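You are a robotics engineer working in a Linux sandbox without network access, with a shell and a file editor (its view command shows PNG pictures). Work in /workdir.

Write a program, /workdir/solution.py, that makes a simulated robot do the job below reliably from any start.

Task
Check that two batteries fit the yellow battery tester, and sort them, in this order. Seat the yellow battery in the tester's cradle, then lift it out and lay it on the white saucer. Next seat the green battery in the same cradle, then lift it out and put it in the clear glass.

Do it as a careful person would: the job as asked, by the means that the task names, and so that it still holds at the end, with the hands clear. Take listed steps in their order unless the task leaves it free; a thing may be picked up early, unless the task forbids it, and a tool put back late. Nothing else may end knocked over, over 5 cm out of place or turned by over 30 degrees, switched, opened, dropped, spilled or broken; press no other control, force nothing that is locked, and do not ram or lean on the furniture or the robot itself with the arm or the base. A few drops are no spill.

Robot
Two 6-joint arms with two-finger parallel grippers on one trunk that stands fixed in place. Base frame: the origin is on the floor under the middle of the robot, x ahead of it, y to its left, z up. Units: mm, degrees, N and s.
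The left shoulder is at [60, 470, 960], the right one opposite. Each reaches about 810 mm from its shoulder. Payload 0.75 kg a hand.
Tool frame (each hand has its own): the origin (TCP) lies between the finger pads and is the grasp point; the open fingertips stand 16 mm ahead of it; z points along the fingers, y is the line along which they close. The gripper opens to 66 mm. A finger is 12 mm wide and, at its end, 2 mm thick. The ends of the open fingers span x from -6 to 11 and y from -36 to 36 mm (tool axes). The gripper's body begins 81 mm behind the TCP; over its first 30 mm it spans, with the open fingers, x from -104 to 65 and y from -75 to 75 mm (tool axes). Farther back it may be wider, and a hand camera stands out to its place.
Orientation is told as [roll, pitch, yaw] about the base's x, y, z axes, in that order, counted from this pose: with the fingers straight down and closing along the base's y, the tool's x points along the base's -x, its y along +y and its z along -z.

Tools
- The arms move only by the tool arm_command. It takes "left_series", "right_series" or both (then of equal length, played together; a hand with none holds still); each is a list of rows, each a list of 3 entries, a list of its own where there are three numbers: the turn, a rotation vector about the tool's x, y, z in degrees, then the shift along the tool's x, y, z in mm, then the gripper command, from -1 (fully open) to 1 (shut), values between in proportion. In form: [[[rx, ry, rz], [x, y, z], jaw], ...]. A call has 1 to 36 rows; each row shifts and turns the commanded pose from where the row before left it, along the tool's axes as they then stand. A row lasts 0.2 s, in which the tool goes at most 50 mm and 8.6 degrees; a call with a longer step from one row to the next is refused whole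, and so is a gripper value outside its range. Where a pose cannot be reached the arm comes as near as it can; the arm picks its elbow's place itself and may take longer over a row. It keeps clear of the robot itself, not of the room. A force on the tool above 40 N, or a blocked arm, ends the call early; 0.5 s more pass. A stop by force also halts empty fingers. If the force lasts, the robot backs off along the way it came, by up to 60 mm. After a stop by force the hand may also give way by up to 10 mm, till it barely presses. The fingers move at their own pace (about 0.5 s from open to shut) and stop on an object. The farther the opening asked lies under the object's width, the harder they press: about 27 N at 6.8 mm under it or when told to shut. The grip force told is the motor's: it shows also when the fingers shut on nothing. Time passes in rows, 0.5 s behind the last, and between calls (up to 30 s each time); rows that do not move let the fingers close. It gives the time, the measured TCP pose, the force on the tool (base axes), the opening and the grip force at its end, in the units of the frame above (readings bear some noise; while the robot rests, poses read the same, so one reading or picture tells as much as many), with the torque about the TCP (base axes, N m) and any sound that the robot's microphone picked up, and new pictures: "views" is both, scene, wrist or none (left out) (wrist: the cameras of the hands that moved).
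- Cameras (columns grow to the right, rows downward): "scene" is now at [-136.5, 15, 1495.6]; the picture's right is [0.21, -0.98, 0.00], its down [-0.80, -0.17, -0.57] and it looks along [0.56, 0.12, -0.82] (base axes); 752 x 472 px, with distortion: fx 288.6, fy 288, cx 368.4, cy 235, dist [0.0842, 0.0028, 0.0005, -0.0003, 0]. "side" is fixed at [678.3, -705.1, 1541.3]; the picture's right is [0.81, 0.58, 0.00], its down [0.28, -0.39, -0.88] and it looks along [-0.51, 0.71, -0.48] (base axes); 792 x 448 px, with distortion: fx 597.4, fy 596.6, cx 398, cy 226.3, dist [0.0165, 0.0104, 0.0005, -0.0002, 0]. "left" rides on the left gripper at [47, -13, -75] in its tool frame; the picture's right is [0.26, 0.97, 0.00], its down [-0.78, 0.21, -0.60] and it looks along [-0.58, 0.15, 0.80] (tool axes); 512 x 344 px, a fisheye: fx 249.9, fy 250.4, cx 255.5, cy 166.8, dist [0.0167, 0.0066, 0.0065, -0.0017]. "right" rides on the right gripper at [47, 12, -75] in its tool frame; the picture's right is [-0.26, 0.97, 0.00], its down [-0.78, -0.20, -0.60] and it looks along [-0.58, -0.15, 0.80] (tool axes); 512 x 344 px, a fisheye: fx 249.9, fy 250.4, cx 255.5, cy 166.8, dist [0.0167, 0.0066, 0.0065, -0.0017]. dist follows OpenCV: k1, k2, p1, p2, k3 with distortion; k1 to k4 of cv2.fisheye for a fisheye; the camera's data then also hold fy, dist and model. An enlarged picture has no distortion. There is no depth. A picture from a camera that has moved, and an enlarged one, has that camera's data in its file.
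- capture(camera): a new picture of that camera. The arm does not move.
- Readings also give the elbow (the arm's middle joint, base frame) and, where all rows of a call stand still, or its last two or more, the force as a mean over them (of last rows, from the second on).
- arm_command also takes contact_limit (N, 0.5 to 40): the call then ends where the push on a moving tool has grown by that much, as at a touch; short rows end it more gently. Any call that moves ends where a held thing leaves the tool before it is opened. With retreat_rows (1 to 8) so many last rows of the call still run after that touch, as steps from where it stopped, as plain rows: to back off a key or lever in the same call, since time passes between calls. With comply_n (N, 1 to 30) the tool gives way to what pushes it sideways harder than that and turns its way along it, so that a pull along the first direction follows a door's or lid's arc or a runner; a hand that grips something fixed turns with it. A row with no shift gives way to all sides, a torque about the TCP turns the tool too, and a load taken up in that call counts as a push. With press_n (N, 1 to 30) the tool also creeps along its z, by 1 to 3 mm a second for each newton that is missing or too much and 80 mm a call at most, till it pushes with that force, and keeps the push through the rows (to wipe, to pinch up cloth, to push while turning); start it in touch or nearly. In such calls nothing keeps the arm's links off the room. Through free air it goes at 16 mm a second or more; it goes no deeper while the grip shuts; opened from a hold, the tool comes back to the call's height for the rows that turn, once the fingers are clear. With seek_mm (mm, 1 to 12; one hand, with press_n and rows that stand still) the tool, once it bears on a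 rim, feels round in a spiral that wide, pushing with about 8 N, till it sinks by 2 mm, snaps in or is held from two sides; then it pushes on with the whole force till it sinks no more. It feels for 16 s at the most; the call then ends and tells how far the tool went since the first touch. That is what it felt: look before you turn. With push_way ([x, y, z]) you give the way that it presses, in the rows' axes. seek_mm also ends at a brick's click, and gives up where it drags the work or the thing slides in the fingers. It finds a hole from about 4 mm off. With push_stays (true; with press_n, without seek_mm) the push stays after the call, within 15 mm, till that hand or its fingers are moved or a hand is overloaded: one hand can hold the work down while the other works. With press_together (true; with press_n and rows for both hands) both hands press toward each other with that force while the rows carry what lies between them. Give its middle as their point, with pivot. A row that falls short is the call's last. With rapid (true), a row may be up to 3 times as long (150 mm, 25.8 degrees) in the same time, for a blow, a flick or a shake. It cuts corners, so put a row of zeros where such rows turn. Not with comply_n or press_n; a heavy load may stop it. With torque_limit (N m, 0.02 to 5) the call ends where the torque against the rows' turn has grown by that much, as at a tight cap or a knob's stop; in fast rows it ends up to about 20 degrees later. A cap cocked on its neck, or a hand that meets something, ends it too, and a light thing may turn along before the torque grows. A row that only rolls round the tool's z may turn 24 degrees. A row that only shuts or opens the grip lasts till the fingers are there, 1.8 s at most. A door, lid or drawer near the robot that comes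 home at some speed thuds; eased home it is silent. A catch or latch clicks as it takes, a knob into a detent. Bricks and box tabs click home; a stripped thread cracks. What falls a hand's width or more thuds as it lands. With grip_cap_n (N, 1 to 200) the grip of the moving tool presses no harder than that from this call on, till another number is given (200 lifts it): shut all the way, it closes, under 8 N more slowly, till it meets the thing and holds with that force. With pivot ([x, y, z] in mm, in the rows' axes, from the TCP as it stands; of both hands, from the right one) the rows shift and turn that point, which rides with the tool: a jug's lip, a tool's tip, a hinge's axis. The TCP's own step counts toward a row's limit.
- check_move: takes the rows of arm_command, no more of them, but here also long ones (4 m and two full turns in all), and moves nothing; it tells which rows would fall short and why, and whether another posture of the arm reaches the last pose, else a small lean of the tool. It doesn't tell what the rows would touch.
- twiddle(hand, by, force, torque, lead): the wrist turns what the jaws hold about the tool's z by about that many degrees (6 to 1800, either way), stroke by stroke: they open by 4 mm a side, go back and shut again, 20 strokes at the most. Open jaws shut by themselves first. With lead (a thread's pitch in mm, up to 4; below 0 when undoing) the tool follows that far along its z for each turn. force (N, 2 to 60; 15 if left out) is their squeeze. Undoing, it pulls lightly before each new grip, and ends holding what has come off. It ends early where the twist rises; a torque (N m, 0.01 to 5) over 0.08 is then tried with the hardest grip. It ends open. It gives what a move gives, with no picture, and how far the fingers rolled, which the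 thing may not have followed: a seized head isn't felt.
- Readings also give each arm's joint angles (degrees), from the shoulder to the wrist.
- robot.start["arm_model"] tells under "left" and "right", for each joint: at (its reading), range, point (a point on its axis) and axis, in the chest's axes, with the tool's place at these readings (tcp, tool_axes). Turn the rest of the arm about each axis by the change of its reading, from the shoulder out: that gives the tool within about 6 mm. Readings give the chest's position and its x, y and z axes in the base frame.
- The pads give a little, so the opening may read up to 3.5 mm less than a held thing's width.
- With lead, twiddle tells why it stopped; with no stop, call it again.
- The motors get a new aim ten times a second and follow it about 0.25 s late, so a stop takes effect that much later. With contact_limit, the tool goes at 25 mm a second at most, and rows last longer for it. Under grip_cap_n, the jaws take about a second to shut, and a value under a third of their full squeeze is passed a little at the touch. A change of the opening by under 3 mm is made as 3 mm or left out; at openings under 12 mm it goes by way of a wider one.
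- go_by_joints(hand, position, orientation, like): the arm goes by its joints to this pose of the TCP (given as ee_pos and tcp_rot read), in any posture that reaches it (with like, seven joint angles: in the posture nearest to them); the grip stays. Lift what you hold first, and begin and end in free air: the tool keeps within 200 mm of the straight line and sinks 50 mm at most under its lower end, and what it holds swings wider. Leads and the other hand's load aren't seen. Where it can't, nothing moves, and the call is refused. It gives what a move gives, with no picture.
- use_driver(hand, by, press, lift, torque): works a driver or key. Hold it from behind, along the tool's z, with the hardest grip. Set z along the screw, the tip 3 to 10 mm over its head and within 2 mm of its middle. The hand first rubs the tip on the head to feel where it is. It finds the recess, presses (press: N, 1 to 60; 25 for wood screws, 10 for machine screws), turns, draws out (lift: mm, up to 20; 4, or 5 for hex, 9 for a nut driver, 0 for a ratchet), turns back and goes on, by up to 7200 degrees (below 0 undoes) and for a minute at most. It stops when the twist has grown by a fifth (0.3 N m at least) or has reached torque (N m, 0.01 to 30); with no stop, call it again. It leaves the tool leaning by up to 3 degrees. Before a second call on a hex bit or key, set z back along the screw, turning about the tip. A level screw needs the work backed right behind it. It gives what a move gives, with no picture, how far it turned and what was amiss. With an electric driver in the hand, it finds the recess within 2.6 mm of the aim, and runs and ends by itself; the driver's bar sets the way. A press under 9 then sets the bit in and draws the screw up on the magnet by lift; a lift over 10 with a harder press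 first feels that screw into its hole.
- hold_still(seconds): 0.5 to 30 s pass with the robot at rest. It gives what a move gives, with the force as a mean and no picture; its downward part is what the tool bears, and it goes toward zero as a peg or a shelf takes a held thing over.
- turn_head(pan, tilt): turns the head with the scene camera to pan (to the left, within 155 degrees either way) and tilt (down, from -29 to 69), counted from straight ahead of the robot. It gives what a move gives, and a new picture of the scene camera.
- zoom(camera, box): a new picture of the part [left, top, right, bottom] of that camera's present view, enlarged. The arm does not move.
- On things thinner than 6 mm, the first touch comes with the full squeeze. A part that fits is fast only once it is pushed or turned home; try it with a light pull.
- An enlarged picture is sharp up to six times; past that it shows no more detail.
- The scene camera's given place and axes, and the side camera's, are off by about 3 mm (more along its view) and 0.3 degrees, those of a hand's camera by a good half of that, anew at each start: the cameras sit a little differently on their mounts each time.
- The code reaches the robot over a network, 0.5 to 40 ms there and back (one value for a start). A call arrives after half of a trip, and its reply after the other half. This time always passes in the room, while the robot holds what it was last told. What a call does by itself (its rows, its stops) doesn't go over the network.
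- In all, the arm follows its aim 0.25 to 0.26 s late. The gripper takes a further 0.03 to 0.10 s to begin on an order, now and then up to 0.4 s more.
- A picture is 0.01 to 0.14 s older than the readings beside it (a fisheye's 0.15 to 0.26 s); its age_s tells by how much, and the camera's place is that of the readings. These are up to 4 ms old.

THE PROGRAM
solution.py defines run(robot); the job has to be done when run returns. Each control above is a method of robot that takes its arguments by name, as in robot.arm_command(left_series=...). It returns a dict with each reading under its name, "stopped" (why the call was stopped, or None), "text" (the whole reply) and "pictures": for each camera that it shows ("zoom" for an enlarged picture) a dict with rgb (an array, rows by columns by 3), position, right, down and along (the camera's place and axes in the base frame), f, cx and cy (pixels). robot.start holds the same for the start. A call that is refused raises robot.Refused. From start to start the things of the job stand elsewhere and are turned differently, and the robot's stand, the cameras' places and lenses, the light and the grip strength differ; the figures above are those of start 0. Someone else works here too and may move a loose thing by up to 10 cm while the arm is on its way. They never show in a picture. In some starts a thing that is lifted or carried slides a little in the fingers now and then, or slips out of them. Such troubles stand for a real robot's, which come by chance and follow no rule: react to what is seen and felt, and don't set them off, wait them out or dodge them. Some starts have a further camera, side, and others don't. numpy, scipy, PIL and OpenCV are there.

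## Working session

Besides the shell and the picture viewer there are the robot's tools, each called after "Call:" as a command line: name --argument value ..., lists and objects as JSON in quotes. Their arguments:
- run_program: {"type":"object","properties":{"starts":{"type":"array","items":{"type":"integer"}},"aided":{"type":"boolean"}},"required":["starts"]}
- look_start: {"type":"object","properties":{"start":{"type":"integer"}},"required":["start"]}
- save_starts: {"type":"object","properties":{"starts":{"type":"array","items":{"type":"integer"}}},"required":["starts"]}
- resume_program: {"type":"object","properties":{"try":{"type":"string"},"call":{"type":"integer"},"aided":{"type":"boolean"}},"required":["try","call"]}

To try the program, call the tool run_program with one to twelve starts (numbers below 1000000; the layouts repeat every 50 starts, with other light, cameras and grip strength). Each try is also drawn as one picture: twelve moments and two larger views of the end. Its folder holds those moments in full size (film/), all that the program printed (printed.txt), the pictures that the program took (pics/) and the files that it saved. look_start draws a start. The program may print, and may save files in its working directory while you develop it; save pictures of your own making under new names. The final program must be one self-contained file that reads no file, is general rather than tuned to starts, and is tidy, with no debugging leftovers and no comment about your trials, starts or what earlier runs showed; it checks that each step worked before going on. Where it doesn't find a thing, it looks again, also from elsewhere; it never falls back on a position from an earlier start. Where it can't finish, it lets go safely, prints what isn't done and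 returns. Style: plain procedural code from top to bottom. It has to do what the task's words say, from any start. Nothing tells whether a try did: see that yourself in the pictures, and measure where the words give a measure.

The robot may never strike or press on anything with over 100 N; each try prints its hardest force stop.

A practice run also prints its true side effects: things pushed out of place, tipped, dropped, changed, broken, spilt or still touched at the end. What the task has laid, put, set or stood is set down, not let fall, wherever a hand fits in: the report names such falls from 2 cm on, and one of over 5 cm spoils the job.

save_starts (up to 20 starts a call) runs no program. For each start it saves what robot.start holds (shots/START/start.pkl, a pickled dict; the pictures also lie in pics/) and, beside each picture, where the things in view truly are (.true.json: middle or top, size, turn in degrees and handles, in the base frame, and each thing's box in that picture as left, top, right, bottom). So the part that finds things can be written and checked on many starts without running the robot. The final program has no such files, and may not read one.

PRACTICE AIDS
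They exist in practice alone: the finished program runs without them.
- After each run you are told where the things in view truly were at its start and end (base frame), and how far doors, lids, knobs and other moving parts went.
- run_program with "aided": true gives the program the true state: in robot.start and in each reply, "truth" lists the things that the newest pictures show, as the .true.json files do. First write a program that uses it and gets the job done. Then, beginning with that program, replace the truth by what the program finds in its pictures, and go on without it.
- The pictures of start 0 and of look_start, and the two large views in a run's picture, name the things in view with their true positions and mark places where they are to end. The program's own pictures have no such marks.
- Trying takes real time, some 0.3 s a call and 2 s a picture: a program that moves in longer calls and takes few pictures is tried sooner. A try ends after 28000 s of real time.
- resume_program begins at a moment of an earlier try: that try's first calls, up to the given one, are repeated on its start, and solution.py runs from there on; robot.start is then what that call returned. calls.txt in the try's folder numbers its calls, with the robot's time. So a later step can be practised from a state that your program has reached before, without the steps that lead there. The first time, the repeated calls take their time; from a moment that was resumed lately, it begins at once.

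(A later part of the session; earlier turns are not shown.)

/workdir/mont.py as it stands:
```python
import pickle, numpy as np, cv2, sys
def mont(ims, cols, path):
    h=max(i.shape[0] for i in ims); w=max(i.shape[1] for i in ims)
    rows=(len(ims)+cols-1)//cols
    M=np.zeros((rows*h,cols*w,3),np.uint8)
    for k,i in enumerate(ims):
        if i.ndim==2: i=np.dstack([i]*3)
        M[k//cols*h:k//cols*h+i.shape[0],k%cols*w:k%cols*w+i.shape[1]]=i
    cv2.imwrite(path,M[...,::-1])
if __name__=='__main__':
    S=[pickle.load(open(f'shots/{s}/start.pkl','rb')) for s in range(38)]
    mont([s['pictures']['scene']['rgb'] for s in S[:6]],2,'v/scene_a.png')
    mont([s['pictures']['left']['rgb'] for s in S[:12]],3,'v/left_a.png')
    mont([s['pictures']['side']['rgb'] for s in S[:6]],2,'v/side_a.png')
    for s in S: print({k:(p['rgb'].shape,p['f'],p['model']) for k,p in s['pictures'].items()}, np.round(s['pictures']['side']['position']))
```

View /workdir/v/scene_a.png

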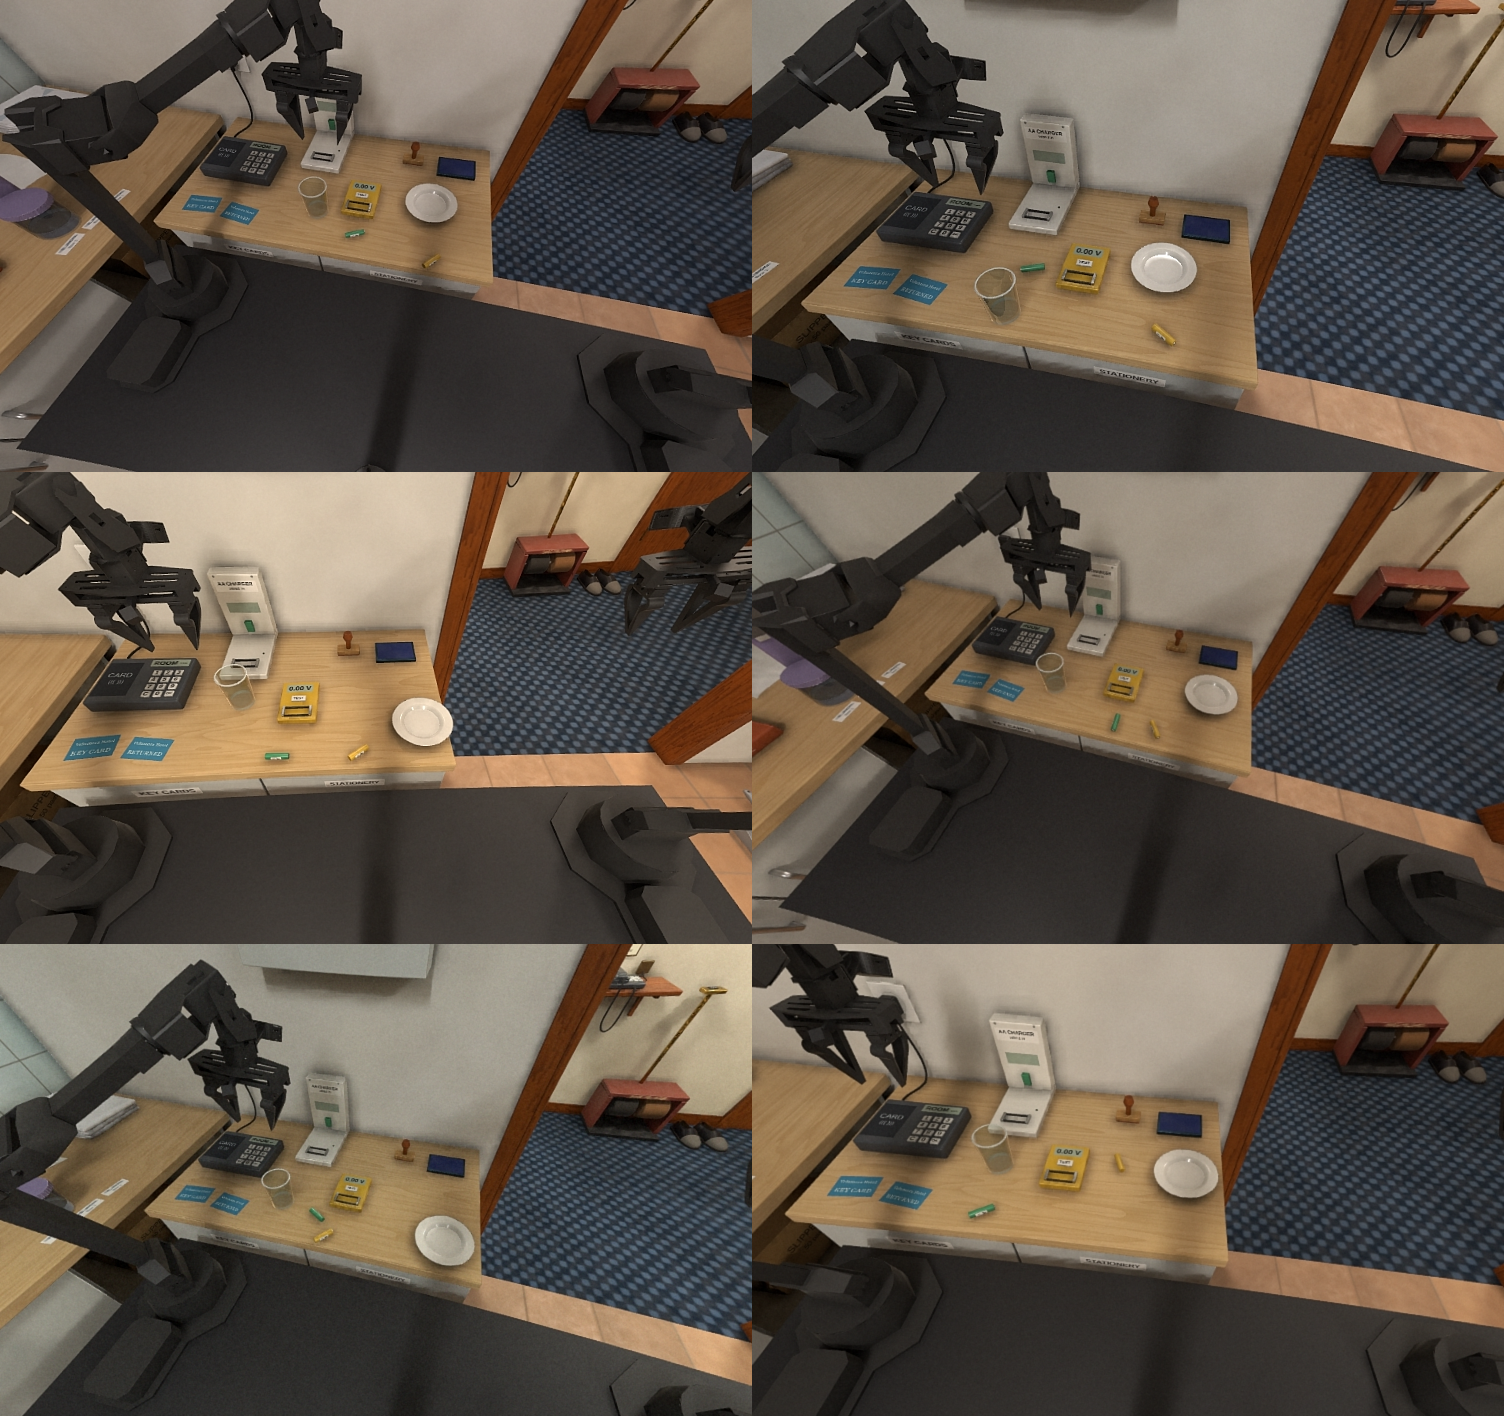

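View /workdir/v/left_a.png

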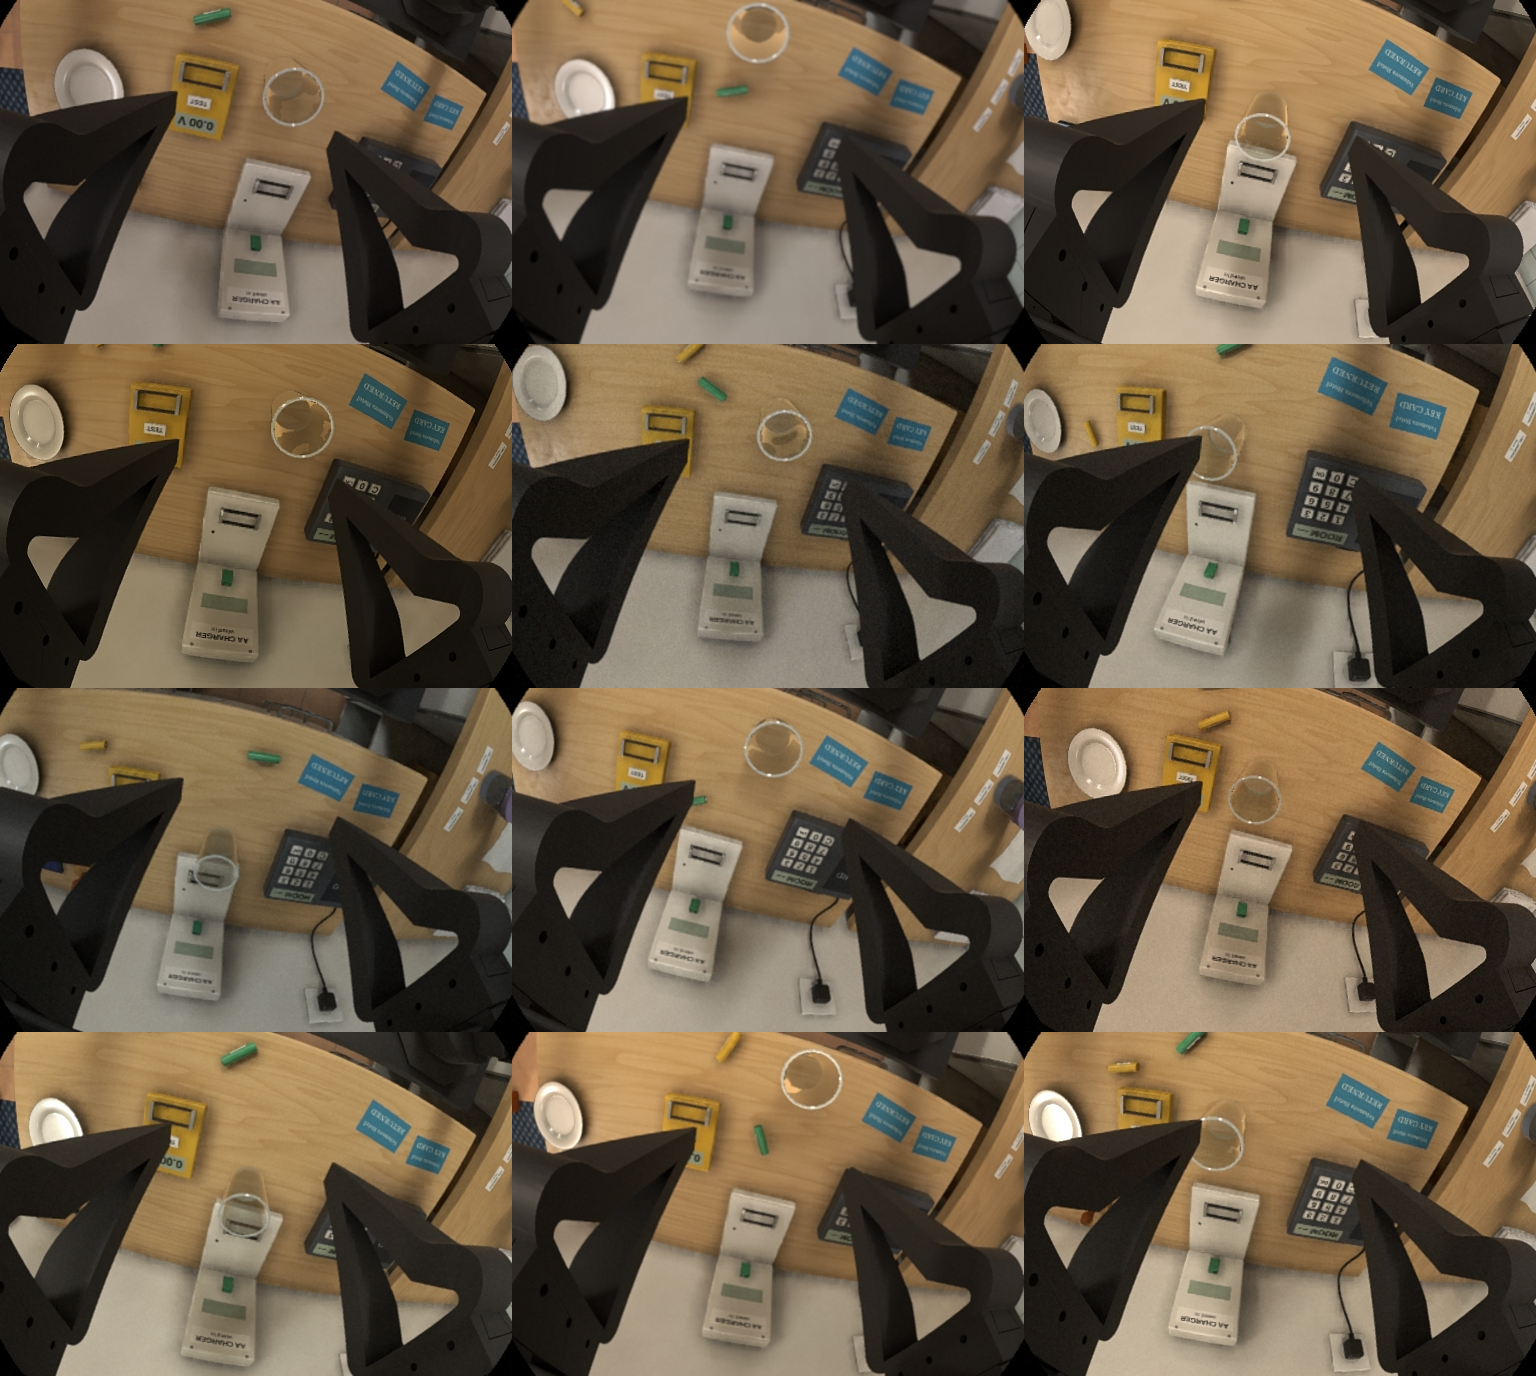

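View /workdir/v/side_a.png

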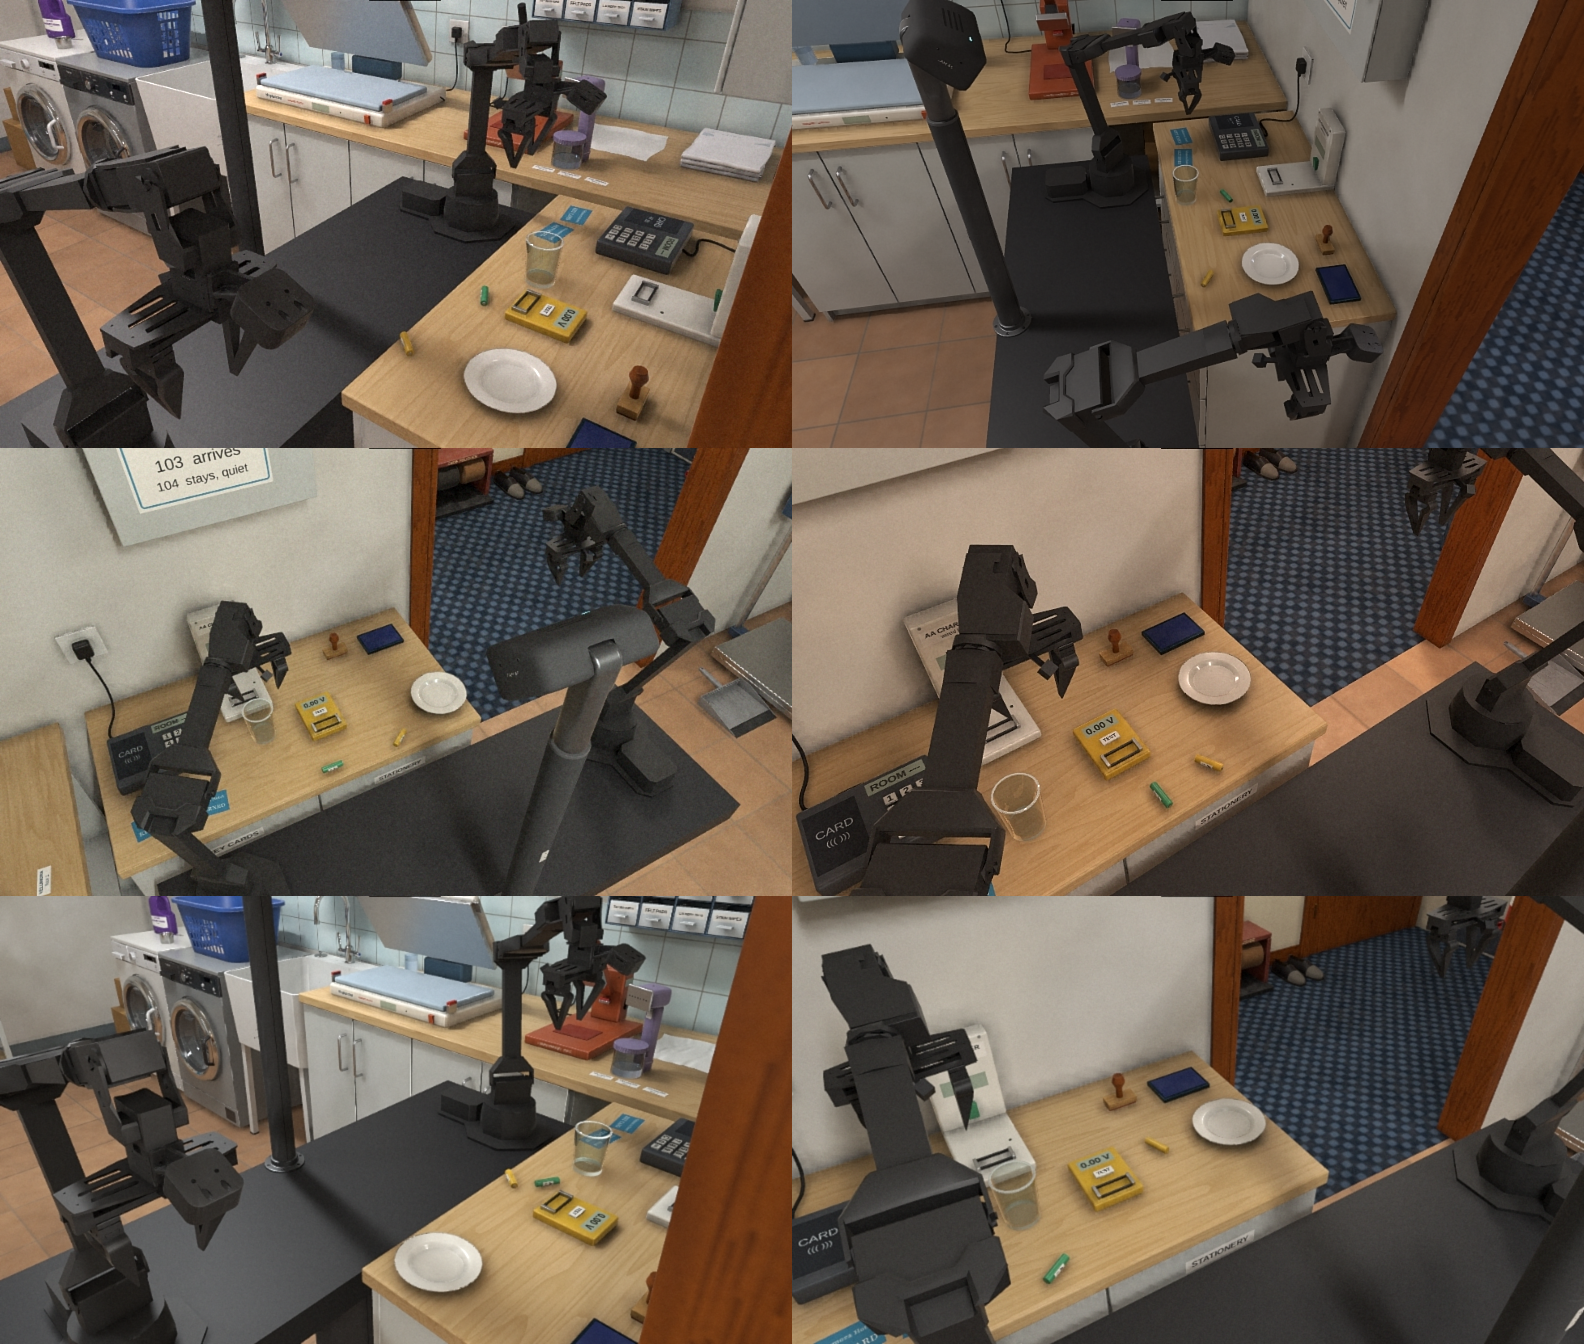

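```bash
cd /workdir && cat > lib0.py <<'E'
import numpy as np, cv2, pickle
from scipy.spatial.transform import Rotation as Rot
DOWN=np.diag([-1.,1.,-1.])
def pose(r,h):
    return np.array(r[h+'_ee_pos'],float), Rot.from_euler('xyz',r[h+'_tcp_rot'],degrees=True).as_matrix()@DOWN
def ori(yaw,pitch=0,roll=0):
    return Rot.from_euler('xyz',[roll,pitch,yaw],degrees=True).as_matrix()@DOWN
def project(pic,P):
    P=np.atleast_2d(P)-pic['position']
    c=P@np.array([pic['right'],pic['down'],pic['along']]).T
    x,y=c[:,0]/c[:,2],c[:,1]/c[:,2]
    m=pic.get('model'); d=pic.get('dist')
    if m=='fisheye':
        r=np.hypot(c[:,0],c[:,1])+1e-9; t=np.arctan2(r,c[:,2]); td=t*(1+d[0]*t**2+d[1]*t**4+d[2]*t**6+d[3]*t**8)
        x,y=c[:,0]/r*td,c[:,1]/r*td
    elif m=='radial':
        r2=x*x+y*y; k=1+d[0]*r2+d[1]*r2**2+d[4]*r2**3
        x,y=x*k+2*d[2]*x*y+d[3]*(r2+2*x*x),y*k+d[2]*(r2+2*y*y)+2*d[3]*x*y
    return np.c_[pic['cx']+pic['f']*x,pic['cy']+pic.get('fy',pic['f'])*y]
def rows(p0,R0,p1,R1,jaw,step=30,turn=7):
    rv=Rot.from_matrix(R0.T@R1).as_rotvec()
    n=max(1,int(np.ceil(np.linalg.norm(p1-p0)/step)),int(np.ceil(np.degrees(np.linalg.norm(rv))/turn)))
    out=[];R=R0
    for i in range(n):
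        out.append([list(map(float,np.degrees(rv/n))),list(map(float,R.T@(p1-p0)/n)),jaw]); R=R@Rot.from_rotvec(rv/n).as_matrix()
    return out
def show(r,h,tag=''):
    print(tag,r['clock'],r[h+'_ee_pos'],r[h+'_tcp_rot'],'F',r[h+'_wrist_force'],'gap',r[h+'_finger_gap'],r[h+'_finger_force'],r[h+'_joint angles'],r['stopped'])
def zoom_at(robot,cam,pic,P,half):
    u,v=project(pic,P)[0]
    d=np.linalg.norm(np.array(P)-pic['position']); k=half*pic['f']/d
    return robot.zoom(camera=cam,box=[int(u-k),int(v-k),int(u+k),int(v+k)])
E
cat lib0.py > solution.py; cat >> solution.py <<'E'
def run(robot):
    s=robot.start
    print([t for t in s['truth']][:8] if isinstance(s['truth'],list) else s['truth'])
    sc=s['pictures']['scene']; sd=s['pictures']['side']
    for cam,pic in (('scene',sc),('side',sd)):
        for P,h in (([390,150,898],80),([352,150,898],40),([331,260,926],70),([412,-39,889],90),([232,-56,887],40),([272,142,887],40),([296,197,1220],130)):
            try:
                r=zoom_at(robot,cam,pic,P,h)
                z=r['pictures']['zoom']; print(cam,r.get('clock'),{k:(v if k!='rgb' else v.shape) for k,v in z.items()})
            except robot.Refused as e: print('ref',e)
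    print(r['text']); print(r.keys())
    p,R=pose(s,'left')
    for i in range(3):
        r=robot.arm_command(left_series=[[[0,0,0],[0,0,0],-1]]); show(r,'left','zero')
    for tp,yaw,jaw in (([300,150,1050],0,-1),([352,150,1000],0,-1),([352,150,1000],-90,-1),([352,150,960],-90,0),([352,150,945],-90,0.4),([352,150,1060],-90,0.6),([352,150,1060],0,1),([352,150,1060],90,0.2)):
        tp=np.array(tp,float); R1=ori(yaw)
        if tp[2]==1000 and yaw==0: tp[2]=1040
        r=robot.arm_command(left_series=rows(p,R,tp,R1,jaw),views='both'); p,R=tp,R1
        show(r,'left',f'{tp} {yaw} {jaw}')
        r=robot.hold_still(seconds=1); show(r,'left','  still')
        if tp[2]<=1000:
            z=robot.zoom(camera='left',box=[156,20,356,200]); z=z['pictures']['zoom'];print({k:(v if k!='rgb' else v.shape) for k,v in z.items()})
            zoom_at(robot,'scene',sc,tp+[0,0,20],90); zoom_at(robot,'side',sd,tp+[0,0,40],110)
    print(r['text'])
E
```

```text
(no output)
```

Call:
run_program --starts '[0]' --aided true

```text
start 0: the program ran to its end; ended at 29 s after 42 calls; force stops 0; side effects: none; picture: runs/003_start0/film.png
truly, at the start (base frame, mm): rechargeable battery middle [232.0, -56.0, 887.0], turned -42.0 degrees; battery tester cradle top [352.0, 150.0, 898.0], turned 0.0 degrees; saucer middle [412.0, -39.0, 889.0], turned 69.0 degrees; rechargeable battery middle [272.0, 142.0, 887.0], turned -64.0 degrees; water glass middle [331.0, 260.0, 926.0], turned -58.0 degrees; battery test button middle [392.0, 150.0, 900.0], slid to -0.0 (shut 0.0, open 2.0); battery tester middle [390.0, 150.0, 893.0], turned -90.0 degrees; encoder enter key middle [404.0, 443.0, 917.0], slid to -0.0 (shut 0.0, open 2.0); encoder nine key middle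 [427.0, 443.0, 917.0], slid to -0.0 (shut 0.0, open 2.0); encoder six key middle [450.0, 443.0, 917.0], slid to -0.0 (shut 0.0, open 2.0); encoder zero key middle [404.0, 468.0, 917.0], slid to -0.0 (shut 0.0, open 2.0); returned key card middle [278.0, 460.0, 880.0], turned -98.0 degrees; encoder eight key middle [427.0, 468.0, 917.0], slid to -0.0 (shut 0.0, open 2.0); encoder three key middle [473.0, 443.0, 917.0], slid to -0.0 (shut 0.0, open 2.0); encoder five key middle [450.0, 468.0, 917.0], slid to -0.0 (shut 0.0, open 2.0); encoder clear key middle [404.0, 493.0, 917.0], slid to -0.0 (shut 0.0, open 2.0)
truly, at the end (base frame, mm): rechargeable battery middle [232.0, -56.0, 887.0], turned -42.0 degrees; battery tester cradle top [352.0, 150.0, 898.0], turned 0.0 degrees; saucer middle [412.0, -39.0, 889.0], turned 69.0 degrees; rechargeable battery middle [272.0, 142.0, 887.0], turned -64.0 degrees; water glass middle [331.0, 260.0, 926.0], turned -58.0 degrees; battery test button middle [392.0, 150.0, 900.0], slid to -0.0 (shut 0.0, open 2.0); battery tester middle [390.0, 150.0, 893.0], turned -90.0 degrees; rubber stamp middle [578.0, 30.0, 914.0], turned -90.0 degrees; encoder enter key middle [404.0, 443.0, 917.0], slid to -0.0 (shut 0.0, open 2.0); encoder nine key middle [427.0, 443.0, 917.0], slid to -0.0 (shut 0.0, open 2.0); encoder six key middle [450.0, 443.0, 917.0], slid to -0.0 (shut 0.0, open 2.0); battery charger switch middle [631.0, 300.0, 935.0], turned to -8.0 degrees (shut -8.0, open 8.0); encoder three key middle [473.0, 443.0, 917.0], slid to -0.0 (shut 0.0, open 2.0); encoder zero key middle [404.0, 468.0, 917.0], slid to -0.0 (shut 0.0, open 2.0); encoder eight key middle [427.0, 468.0, 917.0], slid to -0.0 (shut 0.0, open 2.0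); encoder five key middle [450.0, 468.0, 917.0], slid to -0.0 (shut 0.0, open 2.0)
truly, parts that move: battery test button slides from 0 (shut) to 2 (open) mm: -0 at the start, -0 to -0 on the way, -0 at the end; encoder enter key slides from 0 (shut) to 2 (open) mm: -0 at the start, -0 to -0 on the way, -0 at the end; encoder nine key slides from 0 (shut) to 2 (open) mm: -0 at the start, -0 to -0 on the way, -0 at the end; encoder six key slides from 0 (shut) to 2 (open) mm: -0 at the start, -0 to -0 on the way, -0 at the end; encoder zero key slides from 0 (shut) to 2 (open) mm: -0 at the start, -0 to -0 on the way, -0 at the end; encoder eight key slides from 0 (shut) to 2 (open) mm: -0 at the start, -0 to -0 on the way, -0 at the end; encoder three key slides from 0 (shut) to 2 (open) mm: -0 at the start, -0 to -0 on the way, -0 at the end; encoder five key slides from 0 (shut) to 2 (open) mm: -0 at the start, -0 to -0 on the way, -0 at the end
7.6, 15.7, 0.0, 87.0, -0.3, 76.5, -42.1] None
{'position': array([ 338.4,  198. , 1041.5]), 'right': array([0.9657, 0.2592, 0.0099]), 'down': array([ 0.2005, -0.7704,  0.6053]), 'along': array([ 0.1645, -0.5826, -0.7959]), 'f': 536.5, 'cx': 254.3, 'cy': 405.7, 'age_s': 0.225, 'rgb': (512, 512, 3)}
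[352. 150. 945.] -90 0.4 15.5 [352.8, 149.7, 952.8] [0.7, -0.6, -89.7] F [1.9, -2.9, 7.6] gap 20.0 0.1 [47.6, 16.3, 0.0, 88.9, -0.2, 73.9, -42.1] None
  still 17.0 [352.7, 149.8, 952.3] [0.7, -0.6, -89.7] F [3.1, -2.9, 6.8] gap 20.0 0.0 [47.6, 16.3, 0.0, 89.0, -0.2, 73.8, -42.1] None
{'position': array([ 338.3,  198. , 1026.5]), 'right': array([0.9656, 0.2597, 0.0091]), 'down': array([ 0.2008, -0.7682,  0.608 ]), 'along': array([ 0.1649, -0.5851, -0.7939]), 'f': 536.5, 'cx': 254.3, 'cy': 405.7, 'age_s': 0.234, 'rgb': (512, 512, 3)}
[ 352.  150. 1060.] -90 0.6 18.4 [352.9, 149.1, 1044.4] [-1.1, 1.4, -89.8] F [-1.5, 3.5, -9.2] gap 13.0 0.0 [47.7, 16.2, 0.0, 71.3, -0.1, 94.3, -42.1] None
  still 19.9 [352.5, 149.4, 1045.4] [-1.2, 1.5, -89.8] F [-1.6, 2.8, -10.5] gap 13.0 0.1 [47.7, 16.2, 0.0, 71.1, -0.1, 94.6, -42.1] None
[ 352.  150. 1060.] 0 1 23.0 [353.4, 148.5, 1047.3] [1.3, 0.9, -0.4] F [-0.3, -0.3, -6.5] gap 0.0 21.4 [47.7, 16.2, 0.0, 70.7, -0.2, 94.6, 47.2] None
  still 24.6 [353.4, 148.5, 1047.3] [1.3, 0.9, -0.3] F [0.7, 0.1, -6.5] gap 0.0 20.9 [47.7, 16.2, 0.0, 70.7, -0.2, 94.6, 47.4] None
[ 352.  150. 1060.] 90 0.2 27.7 [353.4, 148.3, 1048.1] [0.9, -1.2, 89.7] F [10.8, -11.6, 3.7] gap 25.9 0.0 [47.7, 16.2, 0.0, 70.6, -0.1, 94.6, 137.4] None
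  still 29.2 [353.4, 148.3, 1048.1] [0.9, -1.2, 89.8] F [10.7, -10.9, 2.2] gap 25.9 0.0 [47.7, 16.2, 0.0, 70.6, -0.1, 94.5, 137.5] None
clock: 29.2
left_ee_pos: [353.4, 148.3, 1048.1]
left_tcp_rot: [0.9, -1.2, 89.8]
left_wrist_force: [10.7, -10.9, 2.2]
left_mean force: [10.87, -11.39, 2.98]
left_wrist_torque: [0.29, 0.32, -0.04]
left_finger_gap: 25.9
left_finger_force: 0.0
left_joint angles: [47.7, 16.2, 0.0, 70.6, -0.1, 94.5, 137.5]
left_elbow: [155.0, 366.0, 1230.9]
right_ee_pos: [300.0, -469.5, 1157.4]
right_tcp_rot: [0.1, 0.5, -0.2]
right_wrist_force: [-1.6, 1.5, -1.4]
right_mean force: [-0.55, 1.22, -1.57]
right_wrist_torque: [-0.11, -0.25, -0.04]
right_finger_gap: 65.9
right_finger_force: 0.1
right_joint angles: [0.0, -19.3, 0.0, 91.0, 0.1, 108.9, 0.1]
right_elbow: [17.0, -469.9, 1262.8]
chest position: [0.1, -0.1, 960.0]
chest axes: [[1.0, 0.0, 0.0], [0.0, 1.0, 0.0], [0.0, 0.0, 1.0]]
head pan, tilt: [12.0, 55.0]
```

```bash
cd /workdir && cut -c1-330 runs/003_start0/printed.txt | grep -v "^left\|^right" | head -60; ls runs/003_start0 runs/003_start0/pics | grep -v json | tr '\n' ' '; cat > m.py <<'E'
import sys,cv2
from mont import mont
out,cols,sc=sys.argv[1],int(sys.argv[2]),float(sys.argv[3])
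mont([cv2.resize(cv2.imread(f)[...,::-1],None,fx=sc,fy=sc,interpolation=cv2.INTER_AREA if sc<1 else cv2.INTER_CUBIC) for f in sys.argv[4:]],cols,out)
E
```

```text
[{'name': 'rechargeable battery', 'centre': [232.0, -56.0, 887.0], 'size': [49.0, 14.0, 14.0], 'yaw': -42.0, 'tilt': 9, 'foot_top_z': [879.0, 895.0]}, {'name': 'battery tester cradle', 'top': [352.0, 150.0, 898.0], 'size': [20.0, 56.0], 'yaw': 0.0}, {'name': 'saucer', 'centre': [412.0, -39.0, 889.0], 'size': [140.0, 140.0, 18.0]
scene None {'position': array([-136.5,   15. , 1495.6]), 'right': array([ 0.2072, -0.9783,  0.    ]), 'down': array([-0.8015, -0.1698, -0.5734]), 'along': array([ 0.561 ,  0.1188, -0.8193]), 'f': 2392.5, 'cx': 449.3, 'cy': 545.8, 'age_s': 0.1, 'rgb': (472, 752, 3)}
scene None {'position': array([-136.5,   15. , 1495.6]), 'right': array([ 0.2072, -0.9783,  0.    ]), 'down': array([-0.8015, -0.1698, -0.5734]), 'along': array([ 0.561 ,  0.1188, -0.8193]), 'f': 4540.1, 'cx': 562.9, 'cy': 660.8, 'age_s': 0.076, 'rgb': (472, 752, 3)}
scene None {'position': array([-136.5,   15. , 1495.6]), 'right': array([ 0.2072, -0.9783,  0.    ]), 'down': array([-0.8015, -0.1698, -0.5734]), 'along': array([ 0.561 ,  0.1188, -0.8193]), 'f': 2622.1, 'cx': 876.1, 'cy': 553.0, 'age_s': 0.096, 'rgb': (472, 752, 3)}
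scene None {'position': array([-136.5,   15. , 1495.6]), 'right': array([ 0.2072, -0.9783,  0.    ]), 'down': array([-0.8015, -0.1698, -0.5734]), 'along': array([ 0.561 ,  0.1188, -0.8193]), 'f': 2164.9, 'cx': -71.6, 'cy': 464.0, 'age_s': 0.083, 'rgb': (472, 752, 3)}
scene None {'position': array([-136.5,   15. , 1495.6]), 'right': array([ 0.2072, -0.9783,  0.    ]), 'down': array([-0.8015, -0.1698, -0.5734]), 'along': array([ 0.561 ,  0.1188, -0.8193]), 'f': 4257.1, 'cx': -506.2, 'cy': -161.8, 'age_s': 0.093, 'rgb': (472, 752, 3)}
scene None {'position': array([-136.5,   15. , 1495.6]), 'right': array([ 0.2072, -0.9783,  0.    ]), 'down': array([-0.8015, -0.1698, -0.5734]), 'along': array([ 0.561 ,  0.1188, -0.8193]), 'f': 4383.2, 'cx': 617.0, 'cy': 243.3, 'age_s': 0.103, 'rgb': (472, 752, 3)}
scene None {'position': array([-136.5,   15. , 1495.6]), 'right': array([ 0.2072, -0.9783,  0.    ]), 'down': array([-0.8015, -0.1698, -0.5734]), 'along': array([ 0.561 ,  0.1188, -0.8193]), 'f': 1030.9, 'cx': 562.7, 'cy': 693.0, 'age_s': 0.1, 'rgb': (472, 752, 3)}
side None {'position': array([ 678.3, -705.1, 1541.3]), 'right': array([0.8131, 0.5821, 0.    ]), 'down': array([ 0.2785, -0.389 , -0.8782]), 'along': array([-0.5112,  0.714 , -0.4784]), 'f': 3105.3, 'cx': -367.1, 'cy': -216.7, 'age_s': 0.096, 'rgb': (447, 792, 3)}
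side None {'position': array([ 678.3, -705.1, 1541.3]), 'right': array([0.8131, 0.5821, 0.    ]), 'down': array([ 0.2785, -0.389 , -0.8782]), 'along': array([-0.5112,  0.714 , -0.4784]), 'f': 6216.6, 'cx': -929.4, 'cy': -580.0, 'age_s': 0.106, 'rgb': (447, 792, 3)}
side None {'position': array([ 678.3, -705.1, 1541.3]), 'right': array([0.8131, 0.5821, 0.    ]), 'down': array([ 0.2785, -0.389 , -0.8782]), 'along': array([-0.5112,  0.714 , -0.4784]), 'f': 3814.5, 'cx': -516.1, 'cy': 2.0, 'age_s': 0.092, 'rgb': (447, 792, 3)}
side None {'position': array([ 678.3, -705.1, 1541.3]), 'right': array([0.8131, 0.5821, 0.    ]), 'down': array([ 0.2785, -0.389 , -0.8782]), 'along': array([-0.5112,  0.714 , -0.4784]), 'f': 2410.5, 'cx': -49.0, 'cy': -398.0, 'age_s': 0.102, 'rgb': (447, 792, 3)}
side None {'position': array([ 678.3, -705.1, 1541.3]), 'right': array([0.8131, 0.5821, 0.    ]), 'down': array([ 0.2785, -0.389 , -0.8782]), 'along': array([-0.5112,  0.714 , -0.4784]), 'f': 5692.3, 'cx': 315.1, 'cy': -893.5, 'age_s': 0.099, 'rgb': (447, 792, 3)}
side None {'position': array([ 678.3, -705.1, 1541.3]), 'right': array([0.8131, 0.5821, 0.    ]), 'down': array([ 0.2785, -0.389 , -0.8782]), 'along': array([-0.5112,  0.714 , -0.4784]), 'f': 6347.8, 'cx': -517.1, 'cy': -517.5, 'age_s': 0.109, 'rgb': (447, 792, 3)}
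side None {'position': array([ 678.3, -705.1, 1541.3]), 'right': array([0.8131, 0.5821, 0.    ]), 'down': array([ 0.2785, -0.389 , -0.8782]), 'along': array([-0.5112,  0.714 , -0.4784]), 'f': 1768.6, 'cx': 16.2, 'cy': 536.7, 'age_s': 0.095, 'rgb': (447, 792, 3)}
2.96 times; it has an f, cx and cy of its own
dict_keys(['stopped', 'text', '2.96 times; it has an f, cx and cy of its own', 'truth', 'pictures'])
zero 1.0 [295.9, 196.9, 1158.8] [0.5, 0.4, 0.0] F [4.3, -4.9, 5.5] gap 65.9 0.0 [49.2, 4.3, 0.0, 65.5, 0.0, 110.9, 49.2] None
zero 1.7 [295.9, 196.9, 1158.8] [0.5, 0.4, 0.0] F [2.5, -5.4, 5.8] gap 65.9 0.1 [49.2, 4.3, 0.0, 65.5, 0.0, 110.9, 49.2] None
zero 2.4 [295.9, 196.9, 1158.8] [0.5, 0.4, 0.0] F [4.4, -4.7, 5.9] gap 65.9 0.0 [49.2, 4.3, 0.0, 65.5, 0.0, 110.9, 49.2] None
[ 300.  150. 1050.] 0 -1 3.7 [299.0, 151.1, 1060.2] [-0.4, -0.6, 0.1] F [2.9, -2.3, 7.6] gap 65.9 0.0 [53.2, 7.2, 0.0, 81.0, -0.2, 91.2, 53.3] None
  still 5.2 [298.7, 150.6, 1058.8] [-0.4, -0.6, 0.1] F [2.4, -2.7, 8.7] gap 65.9 0.1 [53.3, 7.2, 0.0, 81.2, -0.2, 91.0, 53.4] None
[ 352.  150. 1040.] 0 -1 6.1 [347.7, 151.5, 1042.5] [0.1, -0.2, 0.1] F [-13.1, 13.8, -9.3] gap 65.9 0.0 [48.0, 13.7, 0.0, 75.4, -0.2, 90.8, 48.1] None
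  still 7.7 [348.8, 151.3, 1042.7] [0.0, -0.3, 0.1] F [-14.3, 14.5, -9.9] gap 65.9 0.1 [47.9, 13.9, 0.0, 75.1, -0.2, 90.9, 48.0] None
[ 352.  150. 1000.] -90 -1 10.8 [352.0, 149.3, 1005.4] [0.5, -0.7, -89.6] F [3.2, -3.7, 7.1] gap 65.9 0.1 [47.7, 14.4, 0.0, 81.4, 0.1, 83.4, -42.0] None
  still 12.3 [351.9, 149.2, 1005.4] [0.4, -0.7, -89.7] F [2.6, -2.9, 7.6] gap 65.9 0.0 [47.7, 14.4, 0.0, 81.4, 0.1, 83.4, -42.1] None
{'position': array([ 337.6,  197.5, 1079.6]), 'right': array([0.9656, 0.26  , 0.0044]), 'down': array([ 0.2039, -0.7674,  0.6078]), 'along': array([ 0.1614, -0.586 , -0.794 ]), 'f': 536.5, 'cx': 254.3, 'cy': 405.7, 'age_s': 0.237, 'rgb': (512, 512, 3)}
[352. 150. 960.] -90 0 13.2 [352.8, 149.9, 967.4] [0.7, -0.4, -89.8] F [2.9, -2.0, 6.7] gap 33.0 0.1 [47.6, 15.7, 0.0, 86.9, -0.3, 76.7, -42.1] None
  still 14.8 [352.8, 149.9, 966.9] [0.7, -0.4, -89.8] F [2.9, -2.2, 6.8] gap 33.0 0.0 [47.6, 15.7, 0.0, 87.0, -0.3, 76.5, -42.1] None
{'position': array([ 338.4,  198. , 1041.5]), 'right': array([0.9657, 0.2592, 0.0099]), 'down': array([ 0.2005, -0.7704,  0.6053]), 'along': array([ 0.1645, -0.5826, -0.7959]), 'f': 536.5, 'cx': 254.3, 'cy': 405.7, 'age_s': 0.225, 'rgb': (512, 512, 3)}
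[352. 150. 945.] -90 0.4 15.5 [352.8, 149.7, 952.8] [0.7, -0.6, -89.7] F [1.9, -2.9, 7.6] gap 20.0 0.1 [47.6, 16.3, 0.0, 88.9, -0.2, 73.9, -42.1] None
  still 17.0 [352.7, 149.8, 952.3] [0.7, -0.6, -89.7] F [3.1, -2.9, 6.8] gap 20.0 0.0 [47.6, 16.3, 0.0, 89.0, -0.2, 73.8, -42.1] None
{'position': array([ 338.3,  198. , 1026.5]), 'right': array([0.9656, 0.2597, 0.0091]), 'down': array([ 0.2008, -0.7682,  0.608 ]), 'along': array([ 0.1649, -0.5851, -0.7939]), 'f': 536.5, 'cx': 254.3, 'cy': 405.7, 'age_s': 0.234, 'rgb': (512, 512, 3)}
[ 352.  150. 1060.] -90 0.6 18.4 [352.9, 149.1, 1044.4] [-1.1, 1.4, -89.8] F [-1.5, 3.5, -9.2] gap 13.0 0.0 [47.7, 16.2, 0.0, 71.3, -0.1, 94.3, -42.1] None
  still 19.9 [352.5, 149.4, 1045.4] [-1.2, 1.5, -89.8] F [-1.6, 2.8, -10.5] gap 13.0 0.1 [47.7, 16.2, 0.0, 71.1, -0.1, 94.6, -42.1] None
[ 352.  150. 1060.] 0 1 23.0 [353.4, 148.5, 1047.3] [1.3, 0.9, -0.4] F [-0.3, -0.3, -6.5] gap 0.0 21.4 [47.7, 16.2, 0.0, 70.7, -0.2, 94.6, 47.2] None
  still 24.6 [353.4, 148.5, 1047.3] [1.3, 0.9, -0.3] F [0.7, 0.1, -6.5] gap 0.0 20.9 [47.7, 16.2, 0.0, 70.7, -0.2, 94.6, 47.4] None
[ 352.  150. 1060.] 90 0.2 27.7 [353.4, 148.3, 1048.1] [0.9, -1.2, 89.7] F [10.8, -11.6, 3.7] gap 25.9 0.0 [47.7, 16.2, 0.0, 70.6, -0.1, 94.6, 137.4] None
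  still 29.2 [353.4, 148.3, 1048.1] [0.9, -1.2, 89.8] F [10.7, -10.9, 2.2] gap 25.9 0.0 [47.7, 16.2, 0.0, 70.6, -0.1, 94.5, 137.5] None
clock: 29.2
chest position: [0.1, -0.1, 960.0]
chest axes: [[1.0, 0.0, 0.0], [0.0, 1.0, 0.0], [0.0, 0.0, 1.0]]
head pan, tilt: [12.0, 55.0]
runs/003_start0: calls.txt film film.png pics printed.txt solution.py  runs/003_start0/pics: 000_left.png 000_right.png 000_scene.png 000_side.png 001_zoom.png 002_zoom.png 003_zoom.png 004_zoom.png 005_zoom.png 006_zoom.png 007_zoom.png 008_zoom.png 009_zoom.png 010_zoom.png 011_zoom.png 012_zoom.png 013_zoom.png 014_zoom.png 018_left.png 018_scene.png 020_left.png 020_scene.png 022_left.png 022_scene.png 024_zoom.png 025_zoom.png 026_zoom.png 027_left.png 027_scene.png 029_zoom.png 030_zoom.png 031_zoom.png 032_left.png 032_scene.png 034_zoom.png 035_zoom.png 036_zoom.png 037_left.png 037_scene.png 039_left.png 039_scene.png 041_left.png 041_scene.png 
```

```bash
cd /workdir && P=runs/003_start0/pics; python3 m.py v/a.png 3 0.8 $P/00{2,3,4,5,6,7,9}_zoom.png $P/01{0,4}_zoom.png; python3 m.py v/b.png 3 1 $P/0{24,29,34}_zoom.png $P/0{32,39,41}_left.png;  python3 m.py v/c.png 2 1 $P/0{35,36}_zoom.png
```

```text
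(no output)
```

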